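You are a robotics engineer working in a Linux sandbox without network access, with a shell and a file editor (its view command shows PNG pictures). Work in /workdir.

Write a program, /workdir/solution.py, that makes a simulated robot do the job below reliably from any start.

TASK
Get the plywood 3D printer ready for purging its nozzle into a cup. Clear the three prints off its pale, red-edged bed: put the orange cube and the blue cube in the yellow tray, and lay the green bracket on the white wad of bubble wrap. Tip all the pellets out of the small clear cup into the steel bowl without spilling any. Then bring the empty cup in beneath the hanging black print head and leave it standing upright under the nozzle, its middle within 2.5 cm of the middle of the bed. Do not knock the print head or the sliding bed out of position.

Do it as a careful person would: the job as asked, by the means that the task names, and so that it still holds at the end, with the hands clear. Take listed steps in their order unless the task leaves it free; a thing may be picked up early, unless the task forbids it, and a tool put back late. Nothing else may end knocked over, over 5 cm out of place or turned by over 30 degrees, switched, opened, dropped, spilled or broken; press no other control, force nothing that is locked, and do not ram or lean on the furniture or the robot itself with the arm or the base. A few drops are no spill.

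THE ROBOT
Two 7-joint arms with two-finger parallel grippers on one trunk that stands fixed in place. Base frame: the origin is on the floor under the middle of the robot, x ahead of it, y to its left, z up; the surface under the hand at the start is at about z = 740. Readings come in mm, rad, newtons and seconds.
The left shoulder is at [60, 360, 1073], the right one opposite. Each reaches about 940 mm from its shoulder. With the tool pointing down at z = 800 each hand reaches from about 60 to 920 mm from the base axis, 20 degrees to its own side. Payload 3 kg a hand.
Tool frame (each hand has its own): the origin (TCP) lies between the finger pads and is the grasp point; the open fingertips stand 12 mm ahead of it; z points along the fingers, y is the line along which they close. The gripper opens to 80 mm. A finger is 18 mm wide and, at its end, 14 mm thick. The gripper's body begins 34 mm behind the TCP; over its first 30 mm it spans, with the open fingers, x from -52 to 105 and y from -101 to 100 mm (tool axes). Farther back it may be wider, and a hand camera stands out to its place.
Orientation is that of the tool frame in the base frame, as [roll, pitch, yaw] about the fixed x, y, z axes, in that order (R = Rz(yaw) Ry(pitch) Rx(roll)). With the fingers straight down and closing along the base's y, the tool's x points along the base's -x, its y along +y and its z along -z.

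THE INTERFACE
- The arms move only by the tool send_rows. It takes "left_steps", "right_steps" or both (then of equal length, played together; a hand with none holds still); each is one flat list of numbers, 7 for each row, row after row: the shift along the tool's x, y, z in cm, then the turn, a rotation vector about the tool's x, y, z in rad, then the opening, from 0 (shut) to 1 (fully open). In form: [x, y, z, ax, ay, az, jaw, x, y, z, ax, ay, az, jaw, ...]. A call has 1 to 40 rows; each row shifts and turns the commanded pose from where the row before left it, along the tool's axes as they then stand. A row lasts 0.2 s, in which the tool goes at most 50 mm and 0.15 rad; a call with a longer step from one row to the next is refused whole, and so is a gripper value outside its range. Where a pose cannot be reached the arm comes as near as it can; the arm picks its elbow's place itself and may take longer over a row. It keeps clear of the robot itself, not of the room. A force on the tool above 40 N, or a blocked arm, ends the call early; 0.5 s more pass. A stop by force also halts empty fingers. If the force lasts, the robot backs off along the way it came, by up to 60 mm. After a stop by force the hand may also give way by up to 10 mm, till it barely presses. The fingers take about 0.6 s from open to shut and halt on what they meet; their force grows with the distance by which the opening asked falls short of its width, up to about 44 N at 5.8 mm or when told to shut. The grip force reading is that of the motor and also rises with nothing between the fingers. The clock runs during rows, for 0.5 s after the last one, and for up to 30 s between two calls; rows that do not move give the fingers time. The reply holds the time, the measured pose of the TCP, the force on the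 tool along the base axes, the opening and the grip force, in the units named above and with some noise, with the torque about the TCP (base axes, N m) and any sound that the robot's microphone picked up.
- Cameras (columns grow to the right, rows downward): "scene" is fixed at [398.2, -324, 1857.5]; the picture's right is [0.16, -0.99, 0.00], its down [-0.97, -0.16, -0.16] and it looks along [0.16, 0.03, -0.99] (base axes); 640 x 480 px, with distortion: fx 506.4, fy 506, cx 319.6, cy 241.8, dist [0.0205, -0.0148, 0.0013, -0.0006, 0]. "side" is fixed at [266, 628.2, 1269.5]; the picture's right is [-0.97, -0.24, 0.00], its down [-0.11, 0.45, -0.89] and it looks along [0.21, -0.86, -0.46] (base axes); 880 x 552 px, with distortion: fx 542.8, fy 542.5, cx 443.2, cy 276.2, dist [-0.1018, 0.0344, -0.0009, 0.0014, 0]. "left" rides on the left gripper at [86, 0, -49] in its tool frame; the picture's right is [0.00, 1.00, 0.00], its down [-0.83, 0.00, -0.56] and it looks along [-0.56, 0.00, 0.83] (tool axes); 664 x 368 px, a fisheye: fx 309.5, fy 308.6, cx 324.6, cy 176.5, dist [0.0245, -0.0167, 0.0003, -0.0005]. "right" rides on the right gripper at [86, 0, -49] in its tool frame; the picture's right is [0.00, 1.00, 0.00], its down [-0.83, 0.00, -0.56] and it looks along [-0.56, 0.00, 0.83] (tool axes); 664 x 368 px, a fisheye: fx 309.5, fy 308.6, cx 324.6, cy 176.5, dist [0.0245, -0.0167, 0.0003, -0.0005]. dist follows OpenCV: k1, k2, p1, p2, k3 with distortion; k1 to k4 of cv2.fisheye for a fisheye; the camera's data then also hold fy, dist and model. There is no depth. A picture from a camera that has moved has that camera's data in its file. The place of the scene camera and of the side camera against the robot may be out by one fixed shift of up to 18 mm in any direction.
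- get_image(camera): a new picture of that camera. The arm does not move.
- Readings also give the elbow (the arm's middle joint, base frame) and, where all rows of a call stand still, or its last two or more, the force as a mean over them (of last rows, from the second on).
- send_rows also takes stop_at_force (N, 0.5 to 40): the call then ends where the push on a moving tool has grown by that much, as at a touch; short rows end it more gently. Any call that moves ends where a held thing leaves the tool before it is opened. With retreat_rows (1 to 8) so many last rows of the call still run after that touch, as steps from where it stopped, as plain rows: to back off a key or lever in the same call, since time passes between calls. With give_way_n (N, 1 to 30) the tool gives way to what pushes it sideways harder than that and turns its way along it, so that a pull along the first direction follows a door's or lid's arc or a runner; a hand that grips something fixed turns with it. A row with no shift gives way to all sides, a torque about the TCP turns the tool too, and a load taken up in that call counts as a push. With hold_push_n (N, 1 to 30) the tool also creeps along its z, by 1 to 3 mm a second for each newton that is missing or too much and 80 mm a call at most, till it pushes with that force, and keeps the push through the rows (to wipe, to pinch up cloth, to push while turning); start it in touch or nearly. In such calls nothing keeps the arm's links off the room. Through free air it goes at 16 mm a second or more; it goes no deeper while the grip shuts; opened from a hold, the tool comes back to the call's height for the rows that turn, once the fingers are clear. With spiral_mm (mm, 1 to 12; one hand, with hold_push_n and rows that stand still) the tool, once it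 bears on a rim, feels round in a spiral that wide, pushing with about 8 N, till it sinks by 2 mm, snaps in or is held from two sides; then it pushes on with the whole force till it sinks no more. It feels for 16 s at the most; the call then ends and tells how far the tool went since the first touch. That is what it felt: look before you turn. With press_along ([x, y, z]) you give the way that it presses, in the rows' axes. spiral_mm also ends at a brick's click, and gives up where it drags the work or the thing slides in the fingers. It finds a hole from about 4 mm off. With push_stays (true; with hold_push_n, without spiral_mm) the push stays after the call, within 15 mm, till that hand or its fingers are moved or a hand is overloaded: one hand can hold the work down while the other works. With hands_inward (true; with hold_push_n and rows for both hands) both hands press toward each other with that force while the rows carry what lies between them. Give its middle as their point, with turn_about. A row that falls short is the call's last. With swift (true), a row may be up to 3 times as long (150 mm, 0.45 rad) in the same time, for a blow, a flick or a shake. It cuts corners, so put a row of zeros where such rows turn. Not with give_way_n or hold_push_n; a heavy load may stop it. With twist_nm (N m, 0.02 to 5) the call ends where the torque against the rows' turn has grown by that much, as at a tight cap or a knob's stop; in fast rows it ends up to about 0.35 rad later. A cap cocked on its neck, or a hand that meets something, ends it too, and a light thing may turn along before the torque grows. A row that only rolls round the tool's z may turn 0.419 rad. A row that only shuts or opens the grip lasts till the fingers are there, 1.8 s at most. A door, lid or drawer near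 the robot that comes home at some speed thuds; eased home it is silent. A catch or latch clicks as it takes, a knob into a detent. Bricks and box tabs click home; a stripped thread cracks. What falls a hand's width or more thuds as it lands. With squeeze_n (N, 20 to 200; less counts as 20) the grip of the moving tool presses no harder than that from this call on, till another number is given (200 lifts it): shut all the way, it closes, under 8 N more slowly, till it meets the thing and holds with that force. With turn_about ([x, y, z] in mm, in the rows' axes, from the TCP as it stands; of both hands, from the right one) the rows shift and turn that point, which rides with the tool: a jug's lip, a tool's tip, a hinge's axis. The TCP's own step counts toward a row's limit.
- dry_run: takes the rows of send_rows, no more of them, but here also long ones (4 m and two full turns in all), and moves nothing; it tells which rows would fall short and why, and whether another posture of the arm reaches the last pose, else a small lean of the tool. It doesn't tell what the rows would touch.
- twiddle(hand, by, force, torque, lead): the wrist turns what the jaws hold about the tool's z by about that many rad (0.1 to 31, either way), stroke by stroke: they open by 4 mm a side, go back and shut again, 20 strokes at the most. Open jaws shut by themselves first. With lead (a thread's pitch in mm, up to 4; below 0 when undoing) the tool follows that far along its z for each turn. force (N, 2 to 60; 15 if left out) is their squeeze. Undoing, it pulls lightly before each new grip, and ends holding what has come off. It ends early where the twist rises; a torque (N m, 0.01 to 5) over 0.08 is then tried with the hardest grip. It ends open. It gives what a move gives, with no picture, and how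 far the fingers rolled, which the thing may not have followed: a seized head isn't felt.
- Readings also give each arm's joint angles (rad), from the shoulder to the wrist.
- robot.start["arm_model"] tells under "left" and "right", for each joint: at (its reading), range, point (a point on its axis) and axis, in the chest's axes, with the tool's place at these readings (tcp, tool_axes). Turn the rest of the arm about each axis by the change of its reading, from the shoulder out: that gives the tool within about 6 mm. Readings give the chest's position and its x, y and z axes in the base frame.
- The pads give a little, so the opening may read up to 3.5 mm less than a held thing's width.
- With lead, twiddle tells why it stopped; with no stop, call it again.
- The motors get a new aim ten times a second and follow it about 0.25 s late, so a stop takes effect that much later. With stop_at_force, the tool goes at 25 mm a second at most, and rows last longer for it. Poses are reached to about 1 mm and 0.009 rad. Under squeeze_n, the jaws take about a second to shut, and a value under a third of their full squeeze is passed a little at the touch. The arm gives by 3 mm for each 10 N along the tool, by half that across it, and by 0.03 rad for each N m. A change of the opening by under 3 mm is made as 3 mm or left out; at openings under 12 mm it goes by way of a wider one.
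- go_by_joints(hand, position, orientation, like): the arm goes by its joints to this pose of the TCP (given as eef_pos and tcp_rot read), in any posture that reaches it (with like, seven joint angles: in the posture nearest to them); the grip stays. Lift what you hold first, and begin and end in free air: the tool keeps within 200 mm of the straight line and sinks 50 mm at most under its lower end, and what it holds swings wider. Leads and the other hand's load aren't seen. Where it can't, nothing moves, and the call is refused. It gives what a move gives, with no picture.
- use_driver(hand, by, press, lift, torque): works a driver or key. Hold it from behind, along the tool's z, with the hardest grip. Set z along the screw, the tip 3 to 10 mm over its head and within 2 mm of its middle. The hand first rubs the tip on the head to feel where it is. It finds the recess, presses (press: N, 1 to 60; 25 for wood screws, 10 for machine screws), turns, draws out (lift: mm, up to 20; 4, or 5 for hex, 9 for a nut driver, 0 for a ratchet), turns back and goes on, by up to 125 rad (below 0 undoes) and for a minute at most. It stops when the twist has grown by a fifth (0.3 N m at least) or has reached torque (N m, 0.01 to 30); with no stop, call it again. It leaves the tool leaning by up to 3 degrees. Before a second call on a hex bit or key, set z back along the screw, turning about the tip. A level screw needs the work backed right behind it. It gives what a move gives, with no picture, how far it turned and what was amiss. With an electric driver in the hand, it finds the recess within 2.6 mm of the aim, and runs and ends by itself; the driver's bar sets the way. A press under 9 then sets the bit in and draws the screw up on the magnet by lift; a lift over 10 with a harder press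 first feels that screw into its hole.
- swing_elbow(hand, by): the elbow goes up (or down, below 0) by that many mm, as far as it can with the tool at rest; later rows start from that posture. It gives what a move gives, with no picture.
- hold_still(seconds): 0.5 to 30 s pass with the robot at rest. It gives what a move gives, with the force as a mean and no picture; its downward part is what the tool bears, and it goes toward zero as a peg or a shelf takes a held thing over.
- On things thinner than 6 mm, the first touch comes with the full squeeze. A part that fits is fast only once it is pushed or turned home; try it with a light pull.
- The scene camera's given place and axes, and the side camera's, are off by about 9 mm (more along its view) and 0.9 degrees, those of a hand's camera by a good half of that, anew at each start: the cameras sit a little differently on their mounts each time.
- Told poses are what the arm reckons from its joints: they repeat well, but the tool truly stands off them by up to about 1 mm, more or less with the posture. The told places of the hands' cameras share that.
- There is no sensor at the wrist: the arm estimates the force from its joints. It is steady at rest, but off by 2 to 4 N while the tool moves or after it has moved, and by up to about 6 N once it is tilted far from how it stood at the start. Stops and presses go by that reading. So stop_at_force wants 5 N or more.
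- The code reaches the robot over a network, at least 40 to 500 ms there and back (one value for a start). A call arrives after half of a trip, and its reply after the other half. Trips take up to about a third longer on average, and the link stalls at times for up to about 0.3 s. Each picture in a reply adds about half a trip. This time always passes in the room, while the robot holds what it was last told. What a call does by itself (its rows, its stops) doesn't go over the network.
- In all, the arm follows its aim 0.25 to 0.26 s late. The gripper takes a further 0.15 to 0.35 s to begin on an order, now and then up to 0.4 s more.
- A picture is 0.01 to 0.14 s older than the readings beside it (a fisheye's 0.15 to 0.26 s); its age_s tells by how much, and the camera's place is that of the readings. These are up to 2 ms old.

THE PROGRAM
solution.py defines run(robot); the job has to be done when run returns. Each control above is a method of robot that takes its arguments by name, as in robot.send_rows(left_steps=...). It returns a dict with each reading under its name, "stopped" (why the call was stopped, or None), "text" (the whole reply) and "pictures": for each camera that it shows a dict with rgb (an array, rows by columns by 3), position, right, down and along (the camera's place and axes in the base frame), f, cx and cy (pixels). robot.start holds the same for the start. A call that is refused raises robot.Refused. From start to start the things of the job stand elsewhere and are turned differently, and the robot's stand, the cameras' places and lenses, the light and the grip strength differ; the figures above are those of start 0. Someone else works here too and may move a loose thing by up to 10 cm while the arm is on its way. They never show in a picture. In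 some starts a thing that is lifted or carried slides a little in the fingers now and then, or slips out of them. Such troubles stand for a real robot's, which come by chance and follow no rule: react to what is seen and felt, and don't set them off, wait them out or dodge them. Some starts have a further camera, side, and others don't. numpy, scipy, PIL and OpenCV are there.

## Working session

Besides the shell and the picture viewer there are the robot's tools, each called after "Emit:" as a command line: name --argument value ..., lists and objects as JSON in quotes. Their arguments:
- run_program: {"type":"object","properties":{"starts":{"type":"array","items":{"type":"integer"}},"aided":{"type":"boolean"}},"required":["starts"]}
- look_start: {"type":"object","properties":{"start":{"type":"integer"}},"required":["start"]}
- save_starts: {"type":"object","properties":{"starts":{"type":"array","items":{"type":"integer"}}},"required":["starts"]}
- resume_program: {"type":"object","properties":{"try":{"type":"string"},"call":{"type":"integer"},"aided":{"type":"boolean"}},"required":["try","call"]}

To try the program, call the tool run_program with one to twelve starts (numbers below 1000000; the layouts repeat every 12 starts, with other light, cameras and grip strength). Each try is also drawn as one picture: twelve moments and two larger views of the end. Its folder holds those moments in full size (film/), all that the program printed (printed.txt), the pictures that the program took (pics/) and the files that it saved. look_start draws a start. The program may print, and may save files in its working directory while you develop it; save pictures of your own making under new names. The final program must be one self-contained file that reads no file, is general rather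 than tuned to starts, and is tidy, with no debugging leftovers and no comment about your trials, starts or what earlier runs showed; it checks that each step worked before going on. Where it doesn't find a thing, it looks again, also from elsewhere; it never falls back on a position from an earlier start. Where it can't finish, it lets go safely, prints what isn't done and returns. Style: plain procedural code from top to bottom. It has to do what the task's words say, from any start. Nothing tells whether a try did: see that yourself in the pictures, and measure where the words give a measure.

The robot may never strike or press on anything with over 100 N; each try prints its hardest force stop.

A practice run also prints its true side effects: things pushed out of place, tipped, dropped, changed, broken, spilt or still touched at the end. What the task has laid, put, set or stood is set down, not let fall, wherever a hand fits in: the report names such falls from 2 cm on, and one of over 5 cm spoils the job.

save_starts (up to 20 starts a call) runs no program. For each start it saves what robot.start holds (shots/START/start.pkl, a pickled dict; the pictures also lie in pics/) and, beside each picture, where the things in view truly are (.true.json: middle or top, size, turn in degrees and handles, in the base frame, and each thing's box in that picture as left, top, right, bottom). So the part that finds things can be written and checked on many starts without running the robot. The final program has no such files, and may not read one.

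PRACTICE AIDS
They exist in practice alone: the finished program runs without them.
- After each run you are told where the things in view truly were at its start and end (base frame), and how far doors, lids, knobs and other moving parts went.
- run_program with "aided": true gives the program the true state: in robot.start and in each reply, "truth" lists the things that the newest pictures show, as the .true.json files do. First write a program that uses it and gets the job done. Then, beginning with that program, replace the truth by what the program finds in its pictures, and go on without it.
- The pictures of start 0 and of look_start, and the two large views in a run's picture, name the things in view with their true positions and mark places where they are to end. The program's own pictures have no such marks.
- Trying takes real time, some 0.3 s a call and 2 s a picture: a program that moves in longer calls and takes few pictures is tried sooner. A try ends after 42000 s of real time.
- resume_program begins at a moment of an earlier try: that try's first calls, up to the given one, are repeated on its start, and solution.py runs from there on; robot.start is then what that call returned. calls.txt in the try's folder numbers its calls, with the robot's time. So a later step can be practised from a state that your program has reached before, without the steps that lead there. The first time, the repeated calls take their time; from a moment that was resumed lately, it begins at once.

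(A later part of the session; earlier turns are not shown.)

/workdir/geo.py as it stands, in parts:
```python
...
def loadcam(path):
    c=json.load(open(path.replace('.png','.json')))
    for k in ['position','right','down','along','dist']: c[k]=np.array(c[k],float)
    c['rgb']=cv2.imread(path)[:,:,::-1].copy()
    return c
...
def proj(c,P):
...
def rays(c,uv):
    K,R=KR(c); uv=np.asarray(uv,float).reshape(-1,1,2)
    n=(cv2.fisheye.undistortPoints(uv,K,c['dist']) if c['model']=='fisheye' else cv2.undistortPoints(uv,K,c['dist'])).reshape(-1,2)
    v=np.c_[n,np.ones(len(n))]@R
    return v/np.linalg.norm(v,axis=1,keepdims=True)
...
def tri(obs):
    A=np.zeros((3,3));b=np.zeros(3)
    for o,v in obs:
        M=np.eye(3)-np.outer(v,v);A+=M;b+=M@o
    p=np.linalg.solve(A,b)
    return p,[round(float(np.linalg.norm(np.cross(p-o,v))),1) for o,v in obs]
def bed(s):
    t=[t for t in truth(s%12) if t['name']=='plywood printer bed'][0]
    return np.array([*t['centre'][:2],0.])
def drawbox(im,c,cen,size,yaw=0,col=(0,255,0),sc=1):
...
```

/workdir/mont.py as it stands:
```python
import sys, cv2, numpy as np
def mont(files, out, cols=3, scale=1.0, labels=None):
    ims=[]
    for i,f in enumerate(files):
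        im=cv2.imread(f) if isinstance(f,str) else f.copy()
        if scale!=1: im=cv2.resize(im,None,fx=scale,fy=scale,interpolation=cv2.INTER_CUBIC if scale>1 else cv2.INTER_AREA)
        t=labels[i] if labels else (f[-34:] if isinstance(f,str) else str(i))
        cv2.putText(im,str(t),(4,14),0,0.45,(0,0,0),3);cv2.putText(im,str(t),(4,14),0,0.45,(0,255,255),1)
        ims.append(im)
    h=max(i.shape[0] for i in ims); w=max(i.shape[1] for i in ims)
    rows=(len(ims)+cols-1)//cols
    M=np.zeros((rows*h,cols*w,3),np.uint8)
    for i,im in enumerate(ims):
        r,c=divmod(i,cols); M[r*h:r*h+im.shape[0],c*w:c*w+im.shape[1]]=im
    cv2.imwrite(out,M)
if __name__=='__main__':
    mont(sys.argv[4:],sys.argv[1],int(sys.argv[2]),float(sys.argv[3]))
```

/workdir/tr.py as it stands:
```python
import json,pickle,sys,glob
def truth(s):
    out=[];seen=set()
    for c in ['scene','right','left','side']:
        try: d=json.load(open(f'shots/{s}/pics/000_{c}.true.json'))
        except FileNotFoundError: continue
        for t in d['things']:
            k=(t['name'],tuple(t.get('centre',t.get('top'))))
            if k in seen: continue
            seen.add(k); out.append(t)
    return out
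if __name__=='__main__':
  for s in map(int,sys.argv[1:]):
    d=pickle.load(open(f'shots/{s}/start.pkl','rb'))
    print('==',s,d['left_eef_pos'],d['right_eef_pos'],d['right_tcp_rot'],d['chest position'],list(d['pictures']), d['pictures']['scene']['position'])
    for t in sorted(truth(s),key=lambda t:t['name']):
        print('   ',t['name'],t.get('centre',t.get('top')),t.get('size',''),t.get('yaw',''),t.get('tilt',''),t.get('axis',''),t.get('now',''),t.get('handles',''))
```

View /workdir/tmp/a.png

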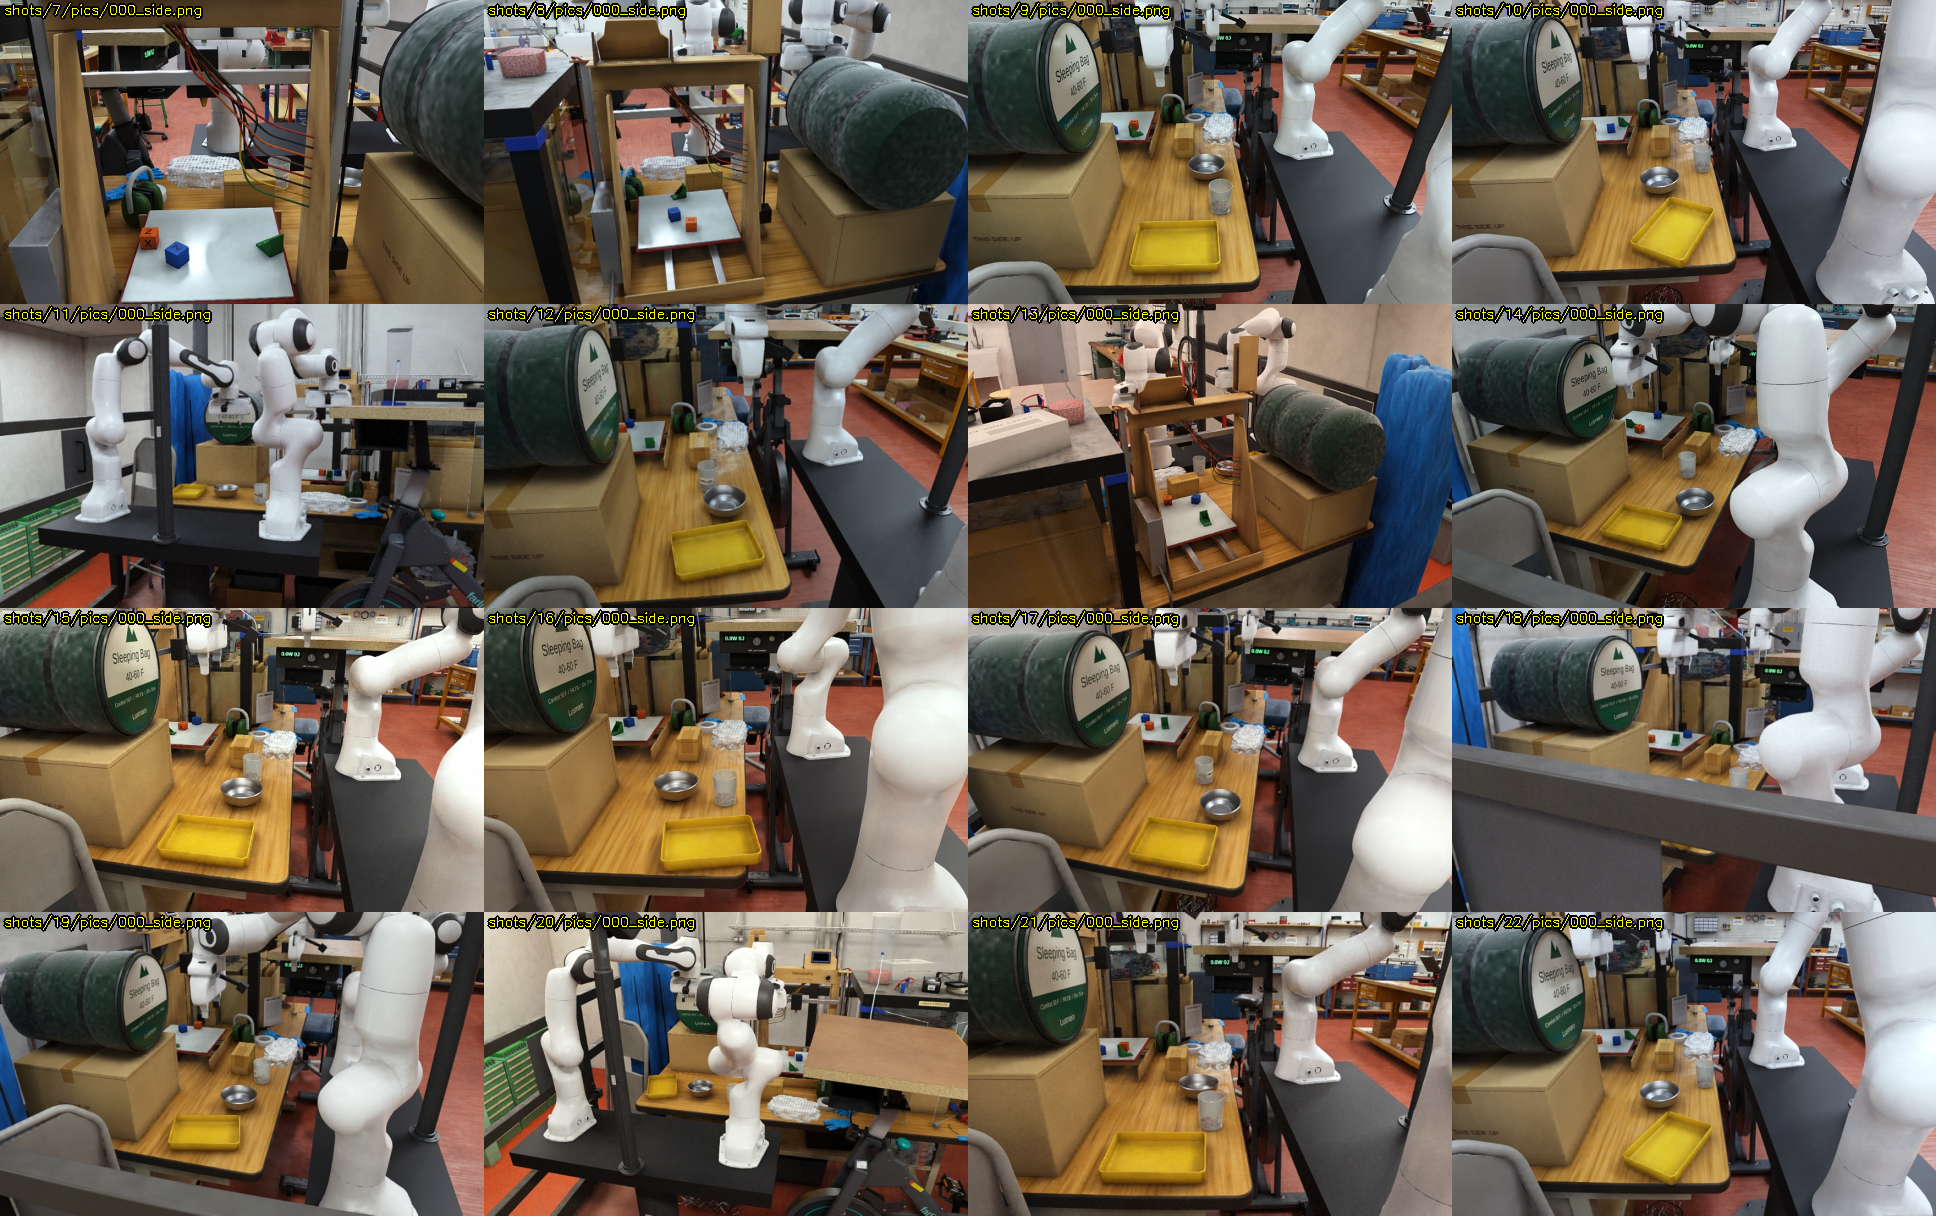

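```bash
cd /workdir && cat > refine.py <<'E'
from geo import *
from scipy.optimize import least_squares
from scipy.spatial.transform import Rotation as Ro
V=np.array([[i,j,k] for i in(-.5,.5) for j in(-.5,.5) for k in(-.5,.5)])
def corners(t):
    return (V*t['size'])@Ro.from_euler('z',t['yaw'],degrees=True).as_matrix().T+t['centre']
def adj(c,x):
    c=dict(c); R=Ro.from_rotvec(x[3:]).as_matrix()
    c['position']=c['position']+x[:3]
    for k in('right','down','along'): c[k]=R@c[k]
    return c
def bb(c,P):
    uv=proj(c,P); return np.r_[uv.min(0),uv.max(0)]
a=np.linspace(0,6.283,40)
def pts(t):
    if t['name']=='sorting bowl': return np.r_[np.c_[59*np.cos(a),59*np.sin(a),0*a+23],np.c_[35*np.cos(a),35*np.sin(a),0*a-23]]+t['centre']
    return corners(t)
def refined(s,cam):
    c=loadcam(f'shots/{s}/pics/000_{cam}.png')
    T=[t for t in json.load(open(f'shots/{s}/pics/000_{cam}.true.json'))['things'] if 'box' in t and t['name'] in('test cube','small carton','camping carton','sorting bowl')]
    T=[t for t in T if np.isfinite(bb(c,pts(t))).all()]
    def f(x):
        cc=adj(c,x); return np.nan_to_num(np.r_[np.concatenate([bb(cc,pts(t))-t['box'] for t in T]),x[:3]/9*.6,x[3:]/.012*.6])
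    r=least_squares(f,np.zeros(6),x_scale=[1,1,1,.001,.001,.001],loss='soft_l1')
    c=adj(c,r.x); c['position']=c['position']-bed(s); c['res']=np.abs(r.fun[:-6]).mean(); c['x']=r.x
    return c
if __name__=='__main__':
    C={}
    for s in range(40):
        for cam in('scene','side','right','left'):
            c=refined(s,cam); c.pop('rgb'); C[s,cam]=c
            if s<5: print(s,cam,round(c['res'],2),c['x'][:3].round(1),np.degrees(c['x'][3:]).round(2))
    pickle.dump(C,open('tmp/cams.pkl','wb'))
    for name,x0 in(('plywood printer print head',[-45,-30,1080,5,30,1180]),('plywood printer gantry',[4,-180,1120,24,170,1140]),('plywood printer bed',[-140,-140,796,140,140,812])):
        O=[]
        for (s,cam),c in C.items():
            if cam in('scene','side'):
                for t in json.load(open(f'shots/{s}/pics/000_{cam}.true.json'))['things']:
                    if t['name']==name and 'box' in t: O.append((c,t['box']))
        def f(x):
            P=(V+.5)*(x[3:6]-x[:3])+x[:3]
            if len(x)>6: P=np.r_[P,[[x[6],0,x[7]]]]
            return np.nan_to_num(np.concatenate([bb(c,P)-b for c,b in O]))
        if 'head' in name: x0=x0+[-19,1060]
        r=least_squares(f,np.array(x0,float),loss='soft_l1'); print(name,r.x.round(1),np.abs(r.fun).mean(),len(O))
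E
python3 refine.py
```

```text
0 scene 0.38 [2.  0.6 2.8] [ 0.22 -0.05 -0.85]
0 side 0.41 [-9.6  3.1  2.3] [-0.5   0.04 -0.05]
0 right 1.02 [2.8 3.3 1.4] [-0.67  0.09 -0.16]
0 left 0.96 [ 1.7  5.4 -2.1] [-0.63  0.42 -0.45]
1 scene 0.33 [  8.5 -19.8 -10.5] [-0.8   0.13 -0.74]
1 side 0.62 [-4.  -7.2  1.4] [-0.16 -0.75  0.39]
1 right 1.53 [ 4.8  7.1 -2.2] [-0.35  0.62 -0.43]
1 left 0.96 [-10.   -5.8 -11.5] [-0.85 -1.38  0.16]
2 scene 3.62 [-58.5 -16.7   8.8] [ 1.98 -3.5   0.17]
2 side 3.8 [ 6.4 17.1  1.6] [-0.02 -0.29  0.2 ]
2 right 2.69 [15.  10.9 -9. ] [-0.24  0.55 -0.69]
2 left 8.42 [-12.9  -3.5  -5.5] [-0.02 -0.76  1.07]
3 scene 0.42 [  4.5  -3.9 -22.8] [ 0.28 -0.49 -0.12]
3 side 3.63 [ 15.7 -13.6   7.5] [ 0.31 -0.72 -0.05]
3 right 1.36 [2.3 2.5 6.1] [-0.45 -0.17 -0.59]
3 left 0.78 [9.6 2.1 1. ] [-1.35  0.91 -0.7 ]
4 scene 0.35 [ 1.5 -2.7 -2.2] [-0.23 -0.25 -0.23]
4 side 0.32 [-10.1  -0.6  -7.9] [-0.48  0.52 -0.1 ]
4 right 4.56 [ 1.4 12.1 -3.8] [-0.76 -0.01 -1.71]
4 left 0.97 [  0.1   8.7 -18.5] [-1.33 -0.66 -0.24]
plywood printer print head [-3.9700e+01 -2.5900e+01  1.0984e+03  5.0000e-01  2.3900e+01  1.1711e+03
 -2.2300e+01  1.0759e+03] 3.5008311575041318 64
plywood printer gantry [   2.4 -176.6 1123.4   21.3  186.  1142.3] 11.56239790476322 46
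plywood printer bed [-138.8 -141.   803.5  125.2  140.5  810.9] 7.5253824126976925 80
```

```bash
cd /workdir && python3 - <<'E'
import re
s=open('refine.py').read()
s=s.replace("T=[t for t in T if np.isfinite(bb(c,pts(t))).all()]","T=[t for t in T if np.isfinite(bb(c,pts(t))).all() and inside(c,t['box']) and inside(c,bb(c,pts(t)))]")
s=s.replace("def refined(","def inside(c,b): return b[0]>3 and b[1]>3 and b[2]<2*c['cx']-12 and b[3]<2*c['cy']-12\ndef refined(")
s=s.replace("if t['name']==name and 'box' in t: O","if t['name']==name and 'box' in t and inside(c,t['box']) and c['res']<.8: O")
s=s.replace("np.concatenate([bb(cc,pts(t))-t['box'] for t in T])","np.concatenate([[0]]+[bb(cc,pts(t))-t['box'] for t in T])")
s="import numpy; numpy.set_printoptions(suppress=True)\n"+s
open('refine.py','w').write(s)
E
python3 refine.py | tail -12
cat > ov.py <<'E'
from geo import *
from mont import mont
import sys
C=pickle.load(open('tmp/cams.pkl','rb'))
def crop(s,cam,box=None,sc=2,B=(),grid=False):
    c=C[s,cam]; im=cv2.imread(f'shots/{s}/pics/000_{cam}.png'); im=cv2.resize(im,None,fx=sc,fy=sc,interpolation=cv2.INTER_CUBIC)
    im=(255*(im/255.)**.75).astype(np.uint8)
    for b in B: drawbox(im,c,np.array(b[0],float),np.array(b[1],float),b[2],sc=sc,col=b[3] if len(b)>3 else (0,255,0))
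    if box is None: box=(0,0,im.shape[1]//sc,im.shape[0]//sc)
    if grid:
        for x in range(0,900,50):
            for y in range(0,600,50):
                p=(int((x+.5)*sc),int((y+.5)*sc)); cv2.drawMarker(im,p,(255,0,255),0,7); cv2.putText(im,f'{x},{y}',(p[0]+3,p[1]-3),0,.33,(255,0,255))
    return im[int(box[1]*sc):int(box[3]*sc),int(box[0]*sc):int(box[2]*sc)]
def T(*obs):
    return tri([(C[s,cam]['position'],rays(C[s,cam],[uv])[0]) for s,cam,uv in obs])
E
python3 mont.py tmp/a.png 5 0.6 shots/{12,13,14,15,16,17,18,19,20,21,22,23,26,27,29,31,32,34,35,38}/pics/000_scene.png
```

```text
2 left 0.21 [-0.   0.5  0.7] [ 0.28  0.03 -0.04]
3 scene 0.4 [  4.5  -3.9 -22.8] [ 0.28 -0.49 -0.12]
3 side 3.42 [ 15.7 -13.6   7.5] [ 0.31 -0.72 -0.05]
3 right 1.28 [2.3 2.5 6.1] [-0.45 -0.17 -0.59]
3 left 0.73 [9.6 2.1 1. ] [-1.35  0.91 -0.7 ]
4 scene 0.33 [ 1.5 -2.7 -2.2] [-0.23 -0.25 -0.23]
4 side 0.29 [-10.1  -0.6  -7.9] [-0.48  0.52 -0.1 ]
4 right 4.05 [ 1.4 12.1 -3.8] [-0.76 -0.01 -1.71]
4 left 0.85 [ 11.9 -12.1  -9.5] [ 0.    0.15 -0.23]
plywood printer print head [ -39.9  -24.4 1097.5    0.3   24.8 1170.4  -25.2 1075.1] 1.347578849557692 28
plywood printer gantry [   7.  -164.  1123.    17.2  190.7 1143.7] 9.285243679310236 12
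plywood printer bed [-139.3 -139.3  801.8  123.7  136.8  812.6] 6.356967901819981 38
```

View /workdir/tmp/a.png

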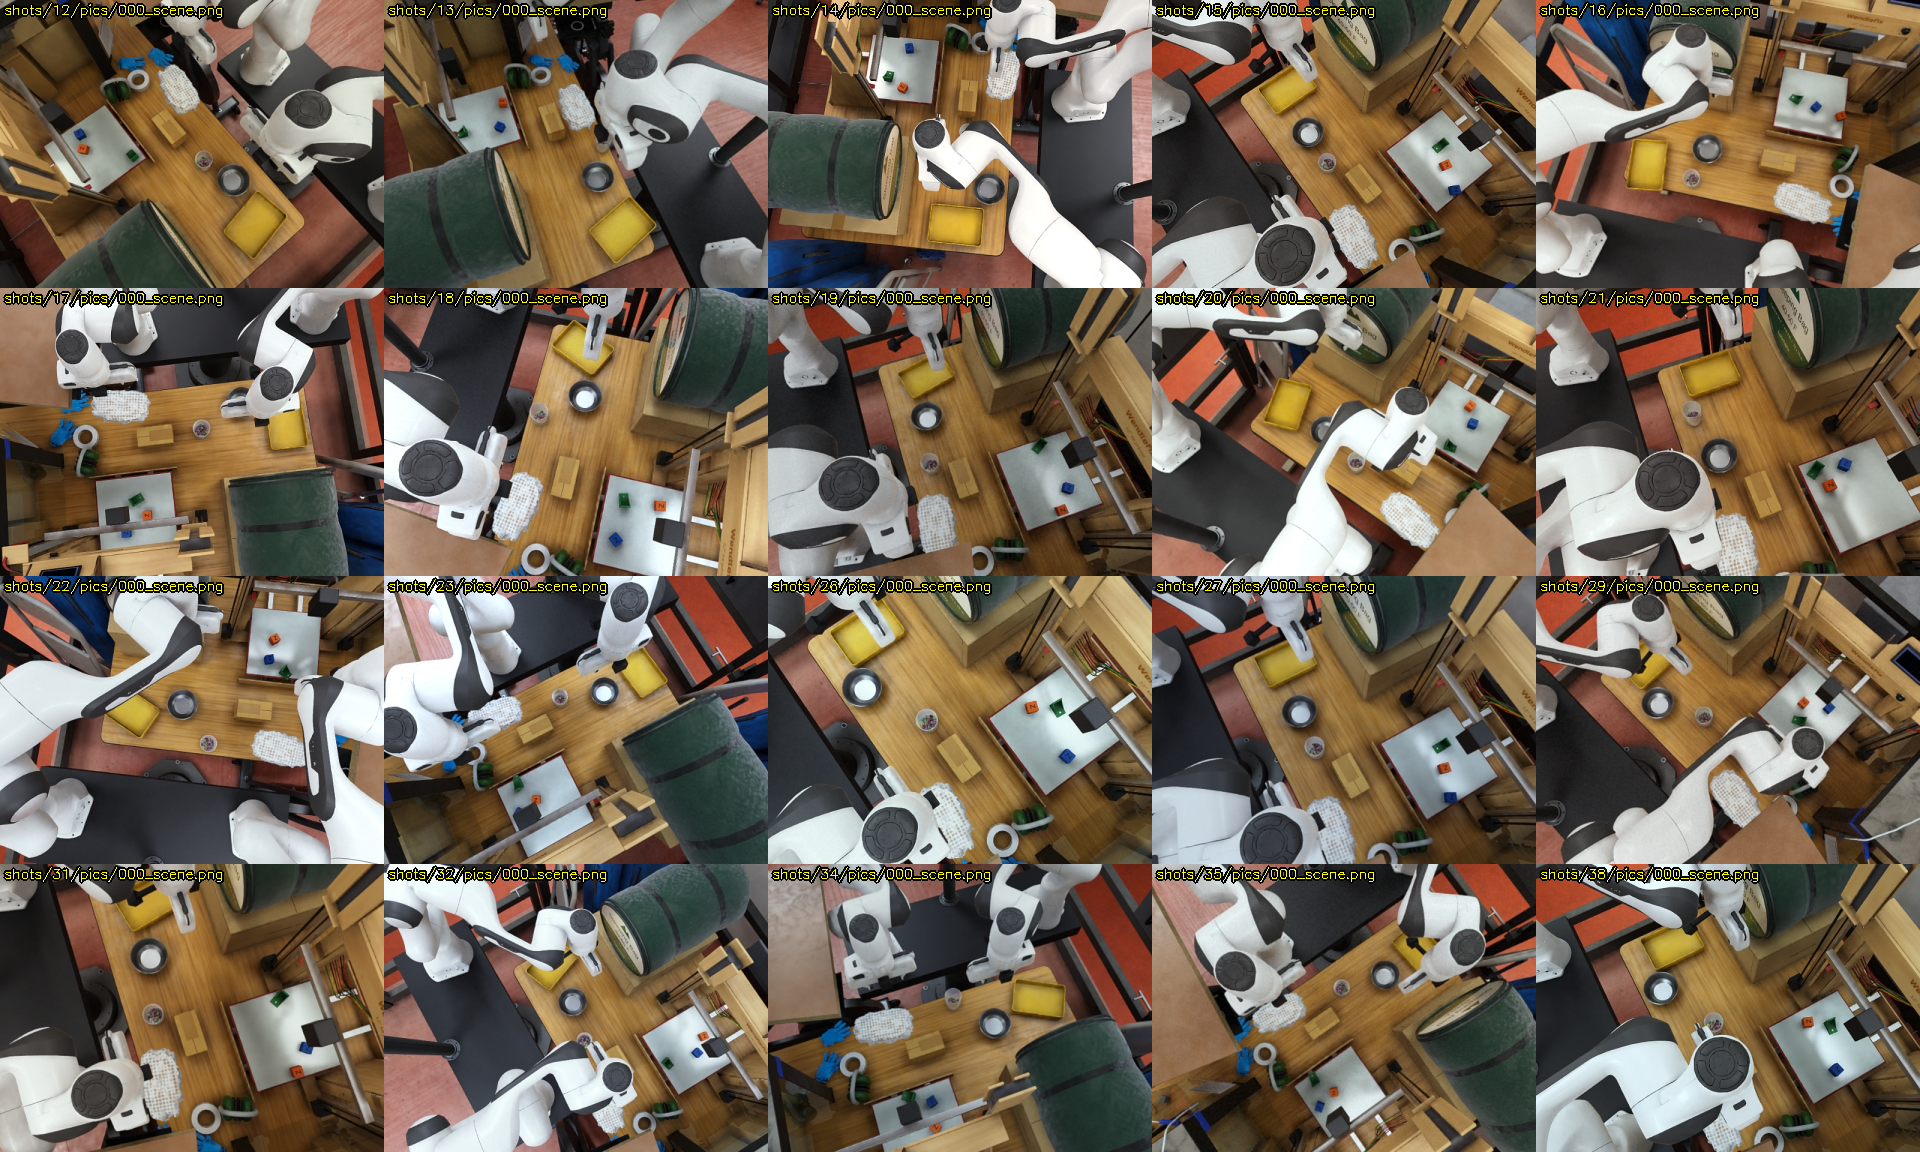

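```bash
cd /workdir && cat > t1.py <<'E'
from ov import *
np.set_printoptions(suppress=True,precision=1)
p,e=T((0,'scene',(497,296)),(7,'scene',(240,380)),(8,'scene',(440,395)),(10,'scene',(132,248)),(4,'right',(364,226))); print(p,e)
print(onz(C[0,'scene'],[(466,480),(640,350)],p[2]), onz(C[7,'scene'],[(0,303),(196,480)],p[2]),onz(C[10,'scene'],[(78,0),(0,266)],p[2]))
print('bed',onz(C[0,'scene'],[(355,85),(477,98),(466,219),(338,203)],812),onz(C[2,'scene'],[(458,109),(441,222),(574,247)],812))
print('bar',T((0,'scene',(324,52)),(1,'scene',(374,76)),(3,'scene',(172,188)),(7,'scene',(460,272)),(8,'scene',(436,141))),T((0,'scene',(576,84)),(1,'scene',(565,64)),(8,'scene',(605,279))))
B=[((-20,0,1134),(40,50,72),0),((14,-5,1130),(20,360,20),0),((0,0,808),(270,270,8),0),((-274,93,782),(130,70,85),-90),((-210,-168,809),(117,75,138),-20)]
mont([crop(8,'side',(100,0,620,552),1.8,B,1),crop(0,'side',(200,0,720,330),1.8,B,1),crop(7,'scene',(330,150,640,480),2.8,B,1),crop(11,'scene',(0,0,340,300),2.7,B,1)],'tmp/a.png',2)
E
python3 t1.py
```

```text
[-325.2  -97.6 1173.3] [2.7, 7.9, 10.9, 4.3, 7.3]
[[-560.3  -78.4 1173.3]
 [-365.3 -288.5 1173.3]] [[-776.4  -68.4 1173.3]
 [-353.1 -249.3 1173.3]] [[-858.1  -54.5 1173.3]
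 [-373.4 -303.  1173.3]]
bed [[ 131.5  135.   812. ]
 [ 140.1 -133.6  812. ]
 [-133.2 -137.5  812. ]
 [-138.5  134.2  812. ]] [[ 128.5  138.4  812. ]
 [-132.5  134.   812. ]
 [-127.5 -136.6  812. ]]
bar (array([  19. ,  186.7, 1122.1]), [4.8, 2.8, 3.3, 4.3, 7.9]) (array([  19.6, -199.6, 1135.1]), [1.5, 3.1, 2.3])
```

View /workdir/tmp/a.png

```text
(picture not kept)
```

```bash
cd /workdir && cat > t1.py <<'E'
from ov import *
np.set_printoptions(suppress=True,precision=1)
print('motorL',T((7,'scene',(427,275)),(0,'scene',(306,121)),(3,'scene',(205,232)),(2,'scene',(408,141)),(6,'scene',(453,303))))
print('motorR',T((7,'scene',(392,457)),(0,'scene',(522,151)),(11,'scene',(217,78)),(4,'scene',(455,67)),(8,'scene',(533,301))))
print('frontboard L',T((11,'scene',(253,231)),(7,'scene',(354,288)),(0,'scene',(327,211)),(0,'side',(367,265))))
print('frontboard R',T((11,'scene',(278,118)),(0,'scene',(478,227)),(2,'scene',(586,262))))
print('topL front corner',T((7,'scene',(492,268)),(11,'scene',(90,100))), T((7,'scene',(497,232)),(11,'scene',(72,136))))
print('wires anchor',T((1,'side',(674,208)),(3,'side',(668,204)),(8,'side',(480,263))),T((1,'side',(657,343)),(3,'side',(653,332)),(8,'side',(478,334))))
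B=[((-20,0,1134),(40,50,72),0),((14,-5,1130),(20,390,20),0),((0,0,808),(270,270,8),0),
((150,172,1000),(220,8,520),0,(255,255,0)),((150,-172,1000),(220,8,520),0,(255,255,0)),((95,0,1235),(100,400,70),0,(255,255,0)),
((-325-400*np.cos(.085)-300*np.sin(.085),-97+400*np.sin(.085)-300*np.cos(.085),1158),(800,600,30),-np.degrees(.085),(0,0,255))]
mont([crop(27,'side',(200,0,720,330),1.8,B,1),crop(20,'side',(380,100,880,430),1.8,B,1),crop(0,'scene',(280,0,640,230),2.6,B,1),crop(13,'side',(150,100,670,430),1.8,B,1)],'tmp/a.png',2)
E
python3 t1.py
```

```text
motorL (array([ 25.3, 229.5, 827.9]), [3.0, 2.1, 2.7, 3.5, 0.6])
motorR (array([  22.2, -232.3,  830.6]), [2.2, 3.7, 1.0, 2.4, 4.5])
frontboard L (array([-153.7,  157.7,  787.3]), [8.3, 4.7, 2.3, 4.3])
frontboard R (array([-145.5, -173.2,  781.2]), [7.9, 6.0, 3.7])
topL front corner (array([  15.8,  173.1, 1276.5]), [3.5, 3.5]) (array([  19.7,  233.3, 1273.8]), [6.4, 6.4])
wires anchor (array([ 130.5,  145.3, 1077.8]), [2.8, 3.4, 0.8]) (array([131.5, 146.2, 974.1]), [2.2, 3.1, 2.0])
```

View /workdir/tmp/a.png

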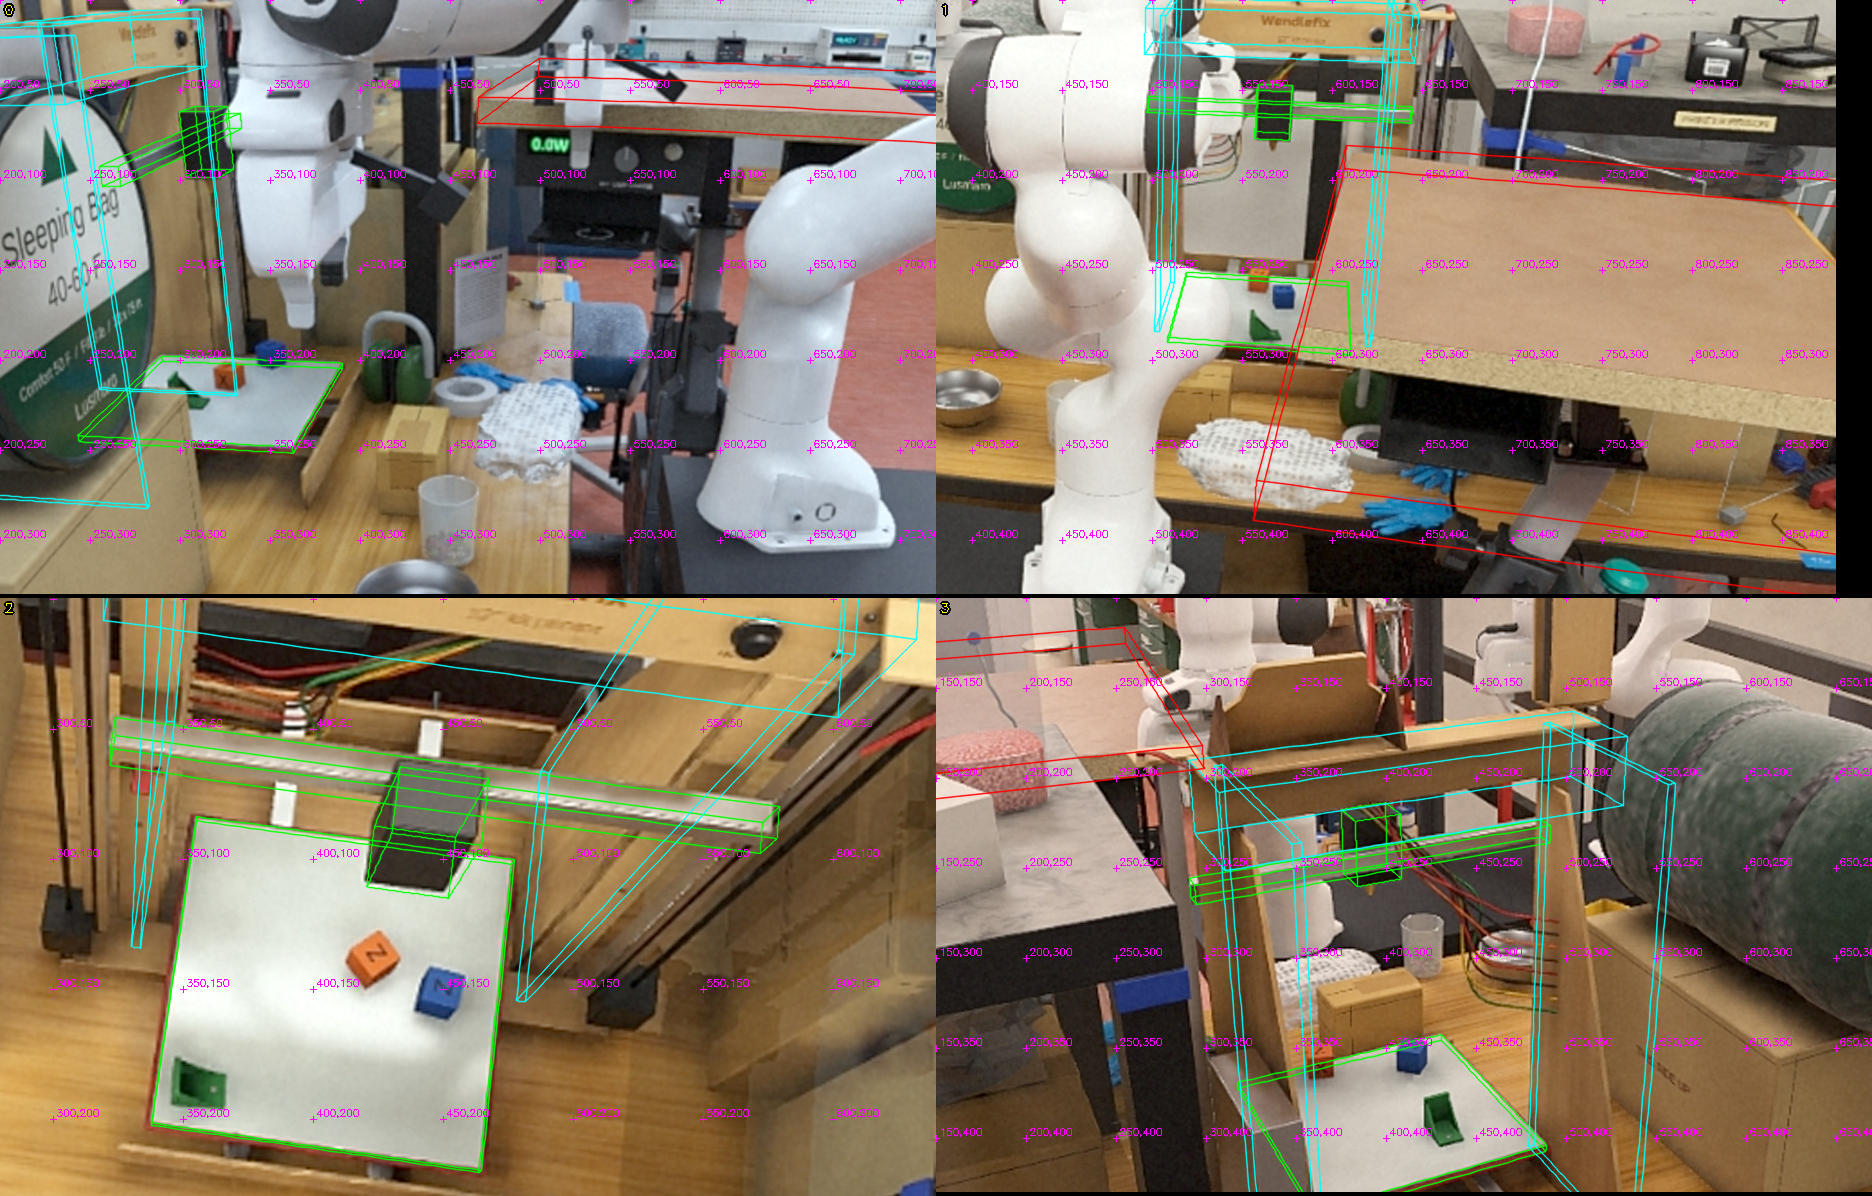

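```bash
cd /workdir
cat > solution.py <<'E'
import numpy as np, pickle, time
from scipy.spatial.transform import Rotation as Ro
def pose(r,h): return np.array(r[h+'_eef_pos']),Ro.from_euler('xyz',r[h+'_tcp_rot']).as_matrix()
def tool(az,tilt,spin=0):
    return (Ro.from_euler('z',az,degrees=True)*Ro.from_euler('y',180-tilt,degrees=True)*Ro.from_euler('z',-spin,degrees=True)).as_matrix()
def run(robot):
    S={'r':robot.start}; log=[]; pics=[]
    def go(h,p,R,jaw=1,chunk=40,step=40):
        p0,R0=pose(S['r'],h); p=np.array(p,float); w=Ro.from_matrix(R0.T@R).as_rotvec()
        n=int(max(np.linalg.norm(p-p0)/step,np.linalg.norm(w)/.14))+1
        rows=[]
        for k in range(n):
            Rk=R0@Ro.from_rotvec(w*k/n).as_matrix()
            rows.append([*(Rk.T@(p-p0)/n/10),*(w/n),jaw])
        for k in range(0,n,chunk):
            q0=S['r'][h+'_joint angles']; t0=S['r']['time']
            r=robot.send_rows(**{h+'_steps':[float(v) for v in np.ravel(rows[k:k+chunk])]})
            log.append(dict(h=h,q0=q0,rows=rows[k:k+chunk],q1=r[h+'_joint angles'],pose0=pose(S['r'],h),pose1=pose(r,h),dt=r['time']-t0))
            S['r']=r
        p1,R1=pose(r,h)
        print(h,p,n,'t',r['time'],'err',(p1-p).round(1),Ro.from_matrix(R1.T@R).magnitude().round(4),r['stopped'],r[h+'_joint angles'],r[h+'_wrist_force'],list(r['pictures']))
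    def shot(c):
        r=robot.get_image(camera=c); pics.append((c,r['pictures'][c],{k:v for k,v in S['r'].items() if k!='pictures'})); return r
    go('left',(300,380,1180),tool(-90,0))
    print(S['r']['text'])
    r=shot('left'); print(r['text'],list(r))
    go('right',(400,-300,1150),tool(0,0),chunk=2); shot('right')
    go('right',(400,-300,1150),tool(0,0)); go('right',(400,-300,1150),tool(0,0))
    go('right',(420,-100,1000),tool(0,0),chunk=2); shot('right')
    go('right',(520,-400,980),tool(0,0),chunk=2); shot('right')
    go('right',(520,-350,980),tool(0,0,90),chunk=3)
    go('right',(520,-350,980),tool(0,0,179),chunk=3); shot('right')
    go('right',(620,-400,960),tool(0,45,180),chunk=2); shot('right')
    go('right',(720,-440,930),tool(0,55,180),chunk=2); shot('right'); shot('side'); shot('scene')
    go('right',(720,-440,930),tool(-40,50,180),chunk=2); shot('right'); shot('side')
    go('right',(620,-400,960),tool(0,45,180),chunk=40)
    go('right',(500,-200,960),tool(0,0,180),chunk=40)
    go('right',(500,-200,960),tool(0,0,90),chunk=40)
    go('right',(500,-200,960),tool(0,0,0),chunk=40)
    go('right',(500,-200,960),tool(90,50,0),chunk=3)
    go('right',(500,-200,960),tool(90,-70,0),chunk=3); shot('side')
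    go('right',(500,-200,960),tool(0,0,0),chunk=3)
    r=robot.dry_run(right_steps=[-30,0,0,0,0,0,1, -30,0,0,0,0,0,1]); print(r)
    q=np.array(S['r']['right_joint angles']); q2=q+[.5,0,-.5,0,0,0,0]
    r=robot.go_by_joints(hand='right',position=S['r']['right_eef_pos'],orientation=S['r']['right_tcp_rot'],like=list(q2)); print(q,q2,r['text']); S['r']=r
    go('right',(500,-200,960),tool(0,0,0)); go('right',(500,-200,1000),tool(0,0,0),step=2);go('right',(500,-200,960),tool(0,0,0))
    go('right',(500,-200,960),tool(0,0,0),jaw=0.0); go('right',(500,-200,960),tool(0,0,0),jaw=0.0); print(S['r']['text']); shot('right')
    t=time.time(); a=np.random.rand(300,300); [a@a for _ in range(100)]; print('cpu',time.time()-t)
    pickle.dump((log,pics,robot.start['arm_model']),open('exp1.pkl','wb'))
E
```

```text
(no output)
```

Emit:
run_program --starts '[0]' --aided true

```text
start 0: the program crashed; ended at 4 s after 1 calls; force stops 0; side effects: none; picture: runs/003_start0/film.png
truly, at the start (base frame, mm): test cube middle [818.0, -481.0, 827.0], turned 43.0 degrees; kitting tray floor top [492.0, 109.0, 743.0], turned 10.0 degrees; test cube middle [797.0, -538.0, 827.0], turned -7.0 degrees; printed bracket middle [692.0, -355.0, 832.0], turned 4.0 degrees; wad of bubble wrap middle [387.0, -484.0, 775.0], turned -98.0 degrees; pellet cup middle [497.0, -181.0, 780.0], turned 168.0 degrees; sorting bowl middle [455.0, -59.0, 763.0], turned 95.0 degrees; plywood printer bed middle [795.0, -455.0, 804.0], slid to 60.0 (shut -60.0, open 60.0); bike load selector dial middle [286.0, -591.0, 1100.0], turned to 0.0 degrees (shut 0.0, open 120.0); bike desk middle [178.0, -750.0, 1136.0], slid to -0.0 (shut 0.0, open 100.0); small carton middle [521.0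, -362.0, 782.0], turned -90.0 degrees
truly, at the end (base frame, mm): test cube middle [818.0, -481.0, 827.0], turned 43.0 degrees; kitting tray floor top [492.0, 109.0, 743.0], turned 10.0 degrees; test cube middle [797.0, -538.0, 827.0], turned -7.0 degrees; printed bracket middle [692.0, -355.0, 832.0], turned 4.0 degrees; wad of bubble wrap middle [387.0, -484.0, 775.0], turned -98.0 degrees; pellet cup middle [497.0, -181.0, 780.0], turned 168.0 degrees; sorting bowl middle [455.0, -59.0, 763.0], turned 95.0 degrees; plywood printer bed middle [795.0, -455.0, 804.0], slid to 60.0 (shut -60.0, open 60.0); bike load selector dial middle [286.0, -591.0, 1100.0], turned to 0.0 degrees (shut 0.0, open 120.0); bike desk middle [178.0, -750.0, 1136.0], slid to -0.0 (shut 0.0, open 100.0); small carton middle [521.0, -362.0, 782.0], turned -90.0 degrees
truly, parts that move: plywood printer bed slides from -60 (shut) to 60 (open) mm: 60 at the start, 60 to 60 on the way, 60 at the end; bike load selector dial turns from 0 (shut) to 120 (open) degrees: 0 at the start, 0 to 0 on the way, 0 at the end; bike desk slides from 0 (shut) to 100 (open) mm: -0 at the start, -0 to -0 on the way, -0 at the end
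Traceback (most recent call last):
  File "solution.py", line 24, in run
    go('left',(300,380,1180),tool(-90,0))
    ~~^^^^^^^^^^^^^^^^^^^^^^^^^^^^^^^^^^^
  File "solution.py", line 21, in go
    print(h,p,n,'t',r['time'],'err',(p1-p).round(1),Ro.from_matrix(R1.T@R).magnitude().round(4),r['stopped'],r[h+'_joint angles'],r[h+'_wrist_force'],list(r['pictures']))
                                                    ^^^^^^^^^^^^^^^^^^^^^^^^^^^^^^^^^^^^^^^^
AttributeError: 'float' object has no attribute 'round'
```

```bash
cd /workdir && sed -i 's/Ro.from_matrix(R1.T@R).magnitude().round(4)/round(Ro.from_matrix(R1.T@R).magnitude(),4)/' solution.py
```

```text
(no output)
```

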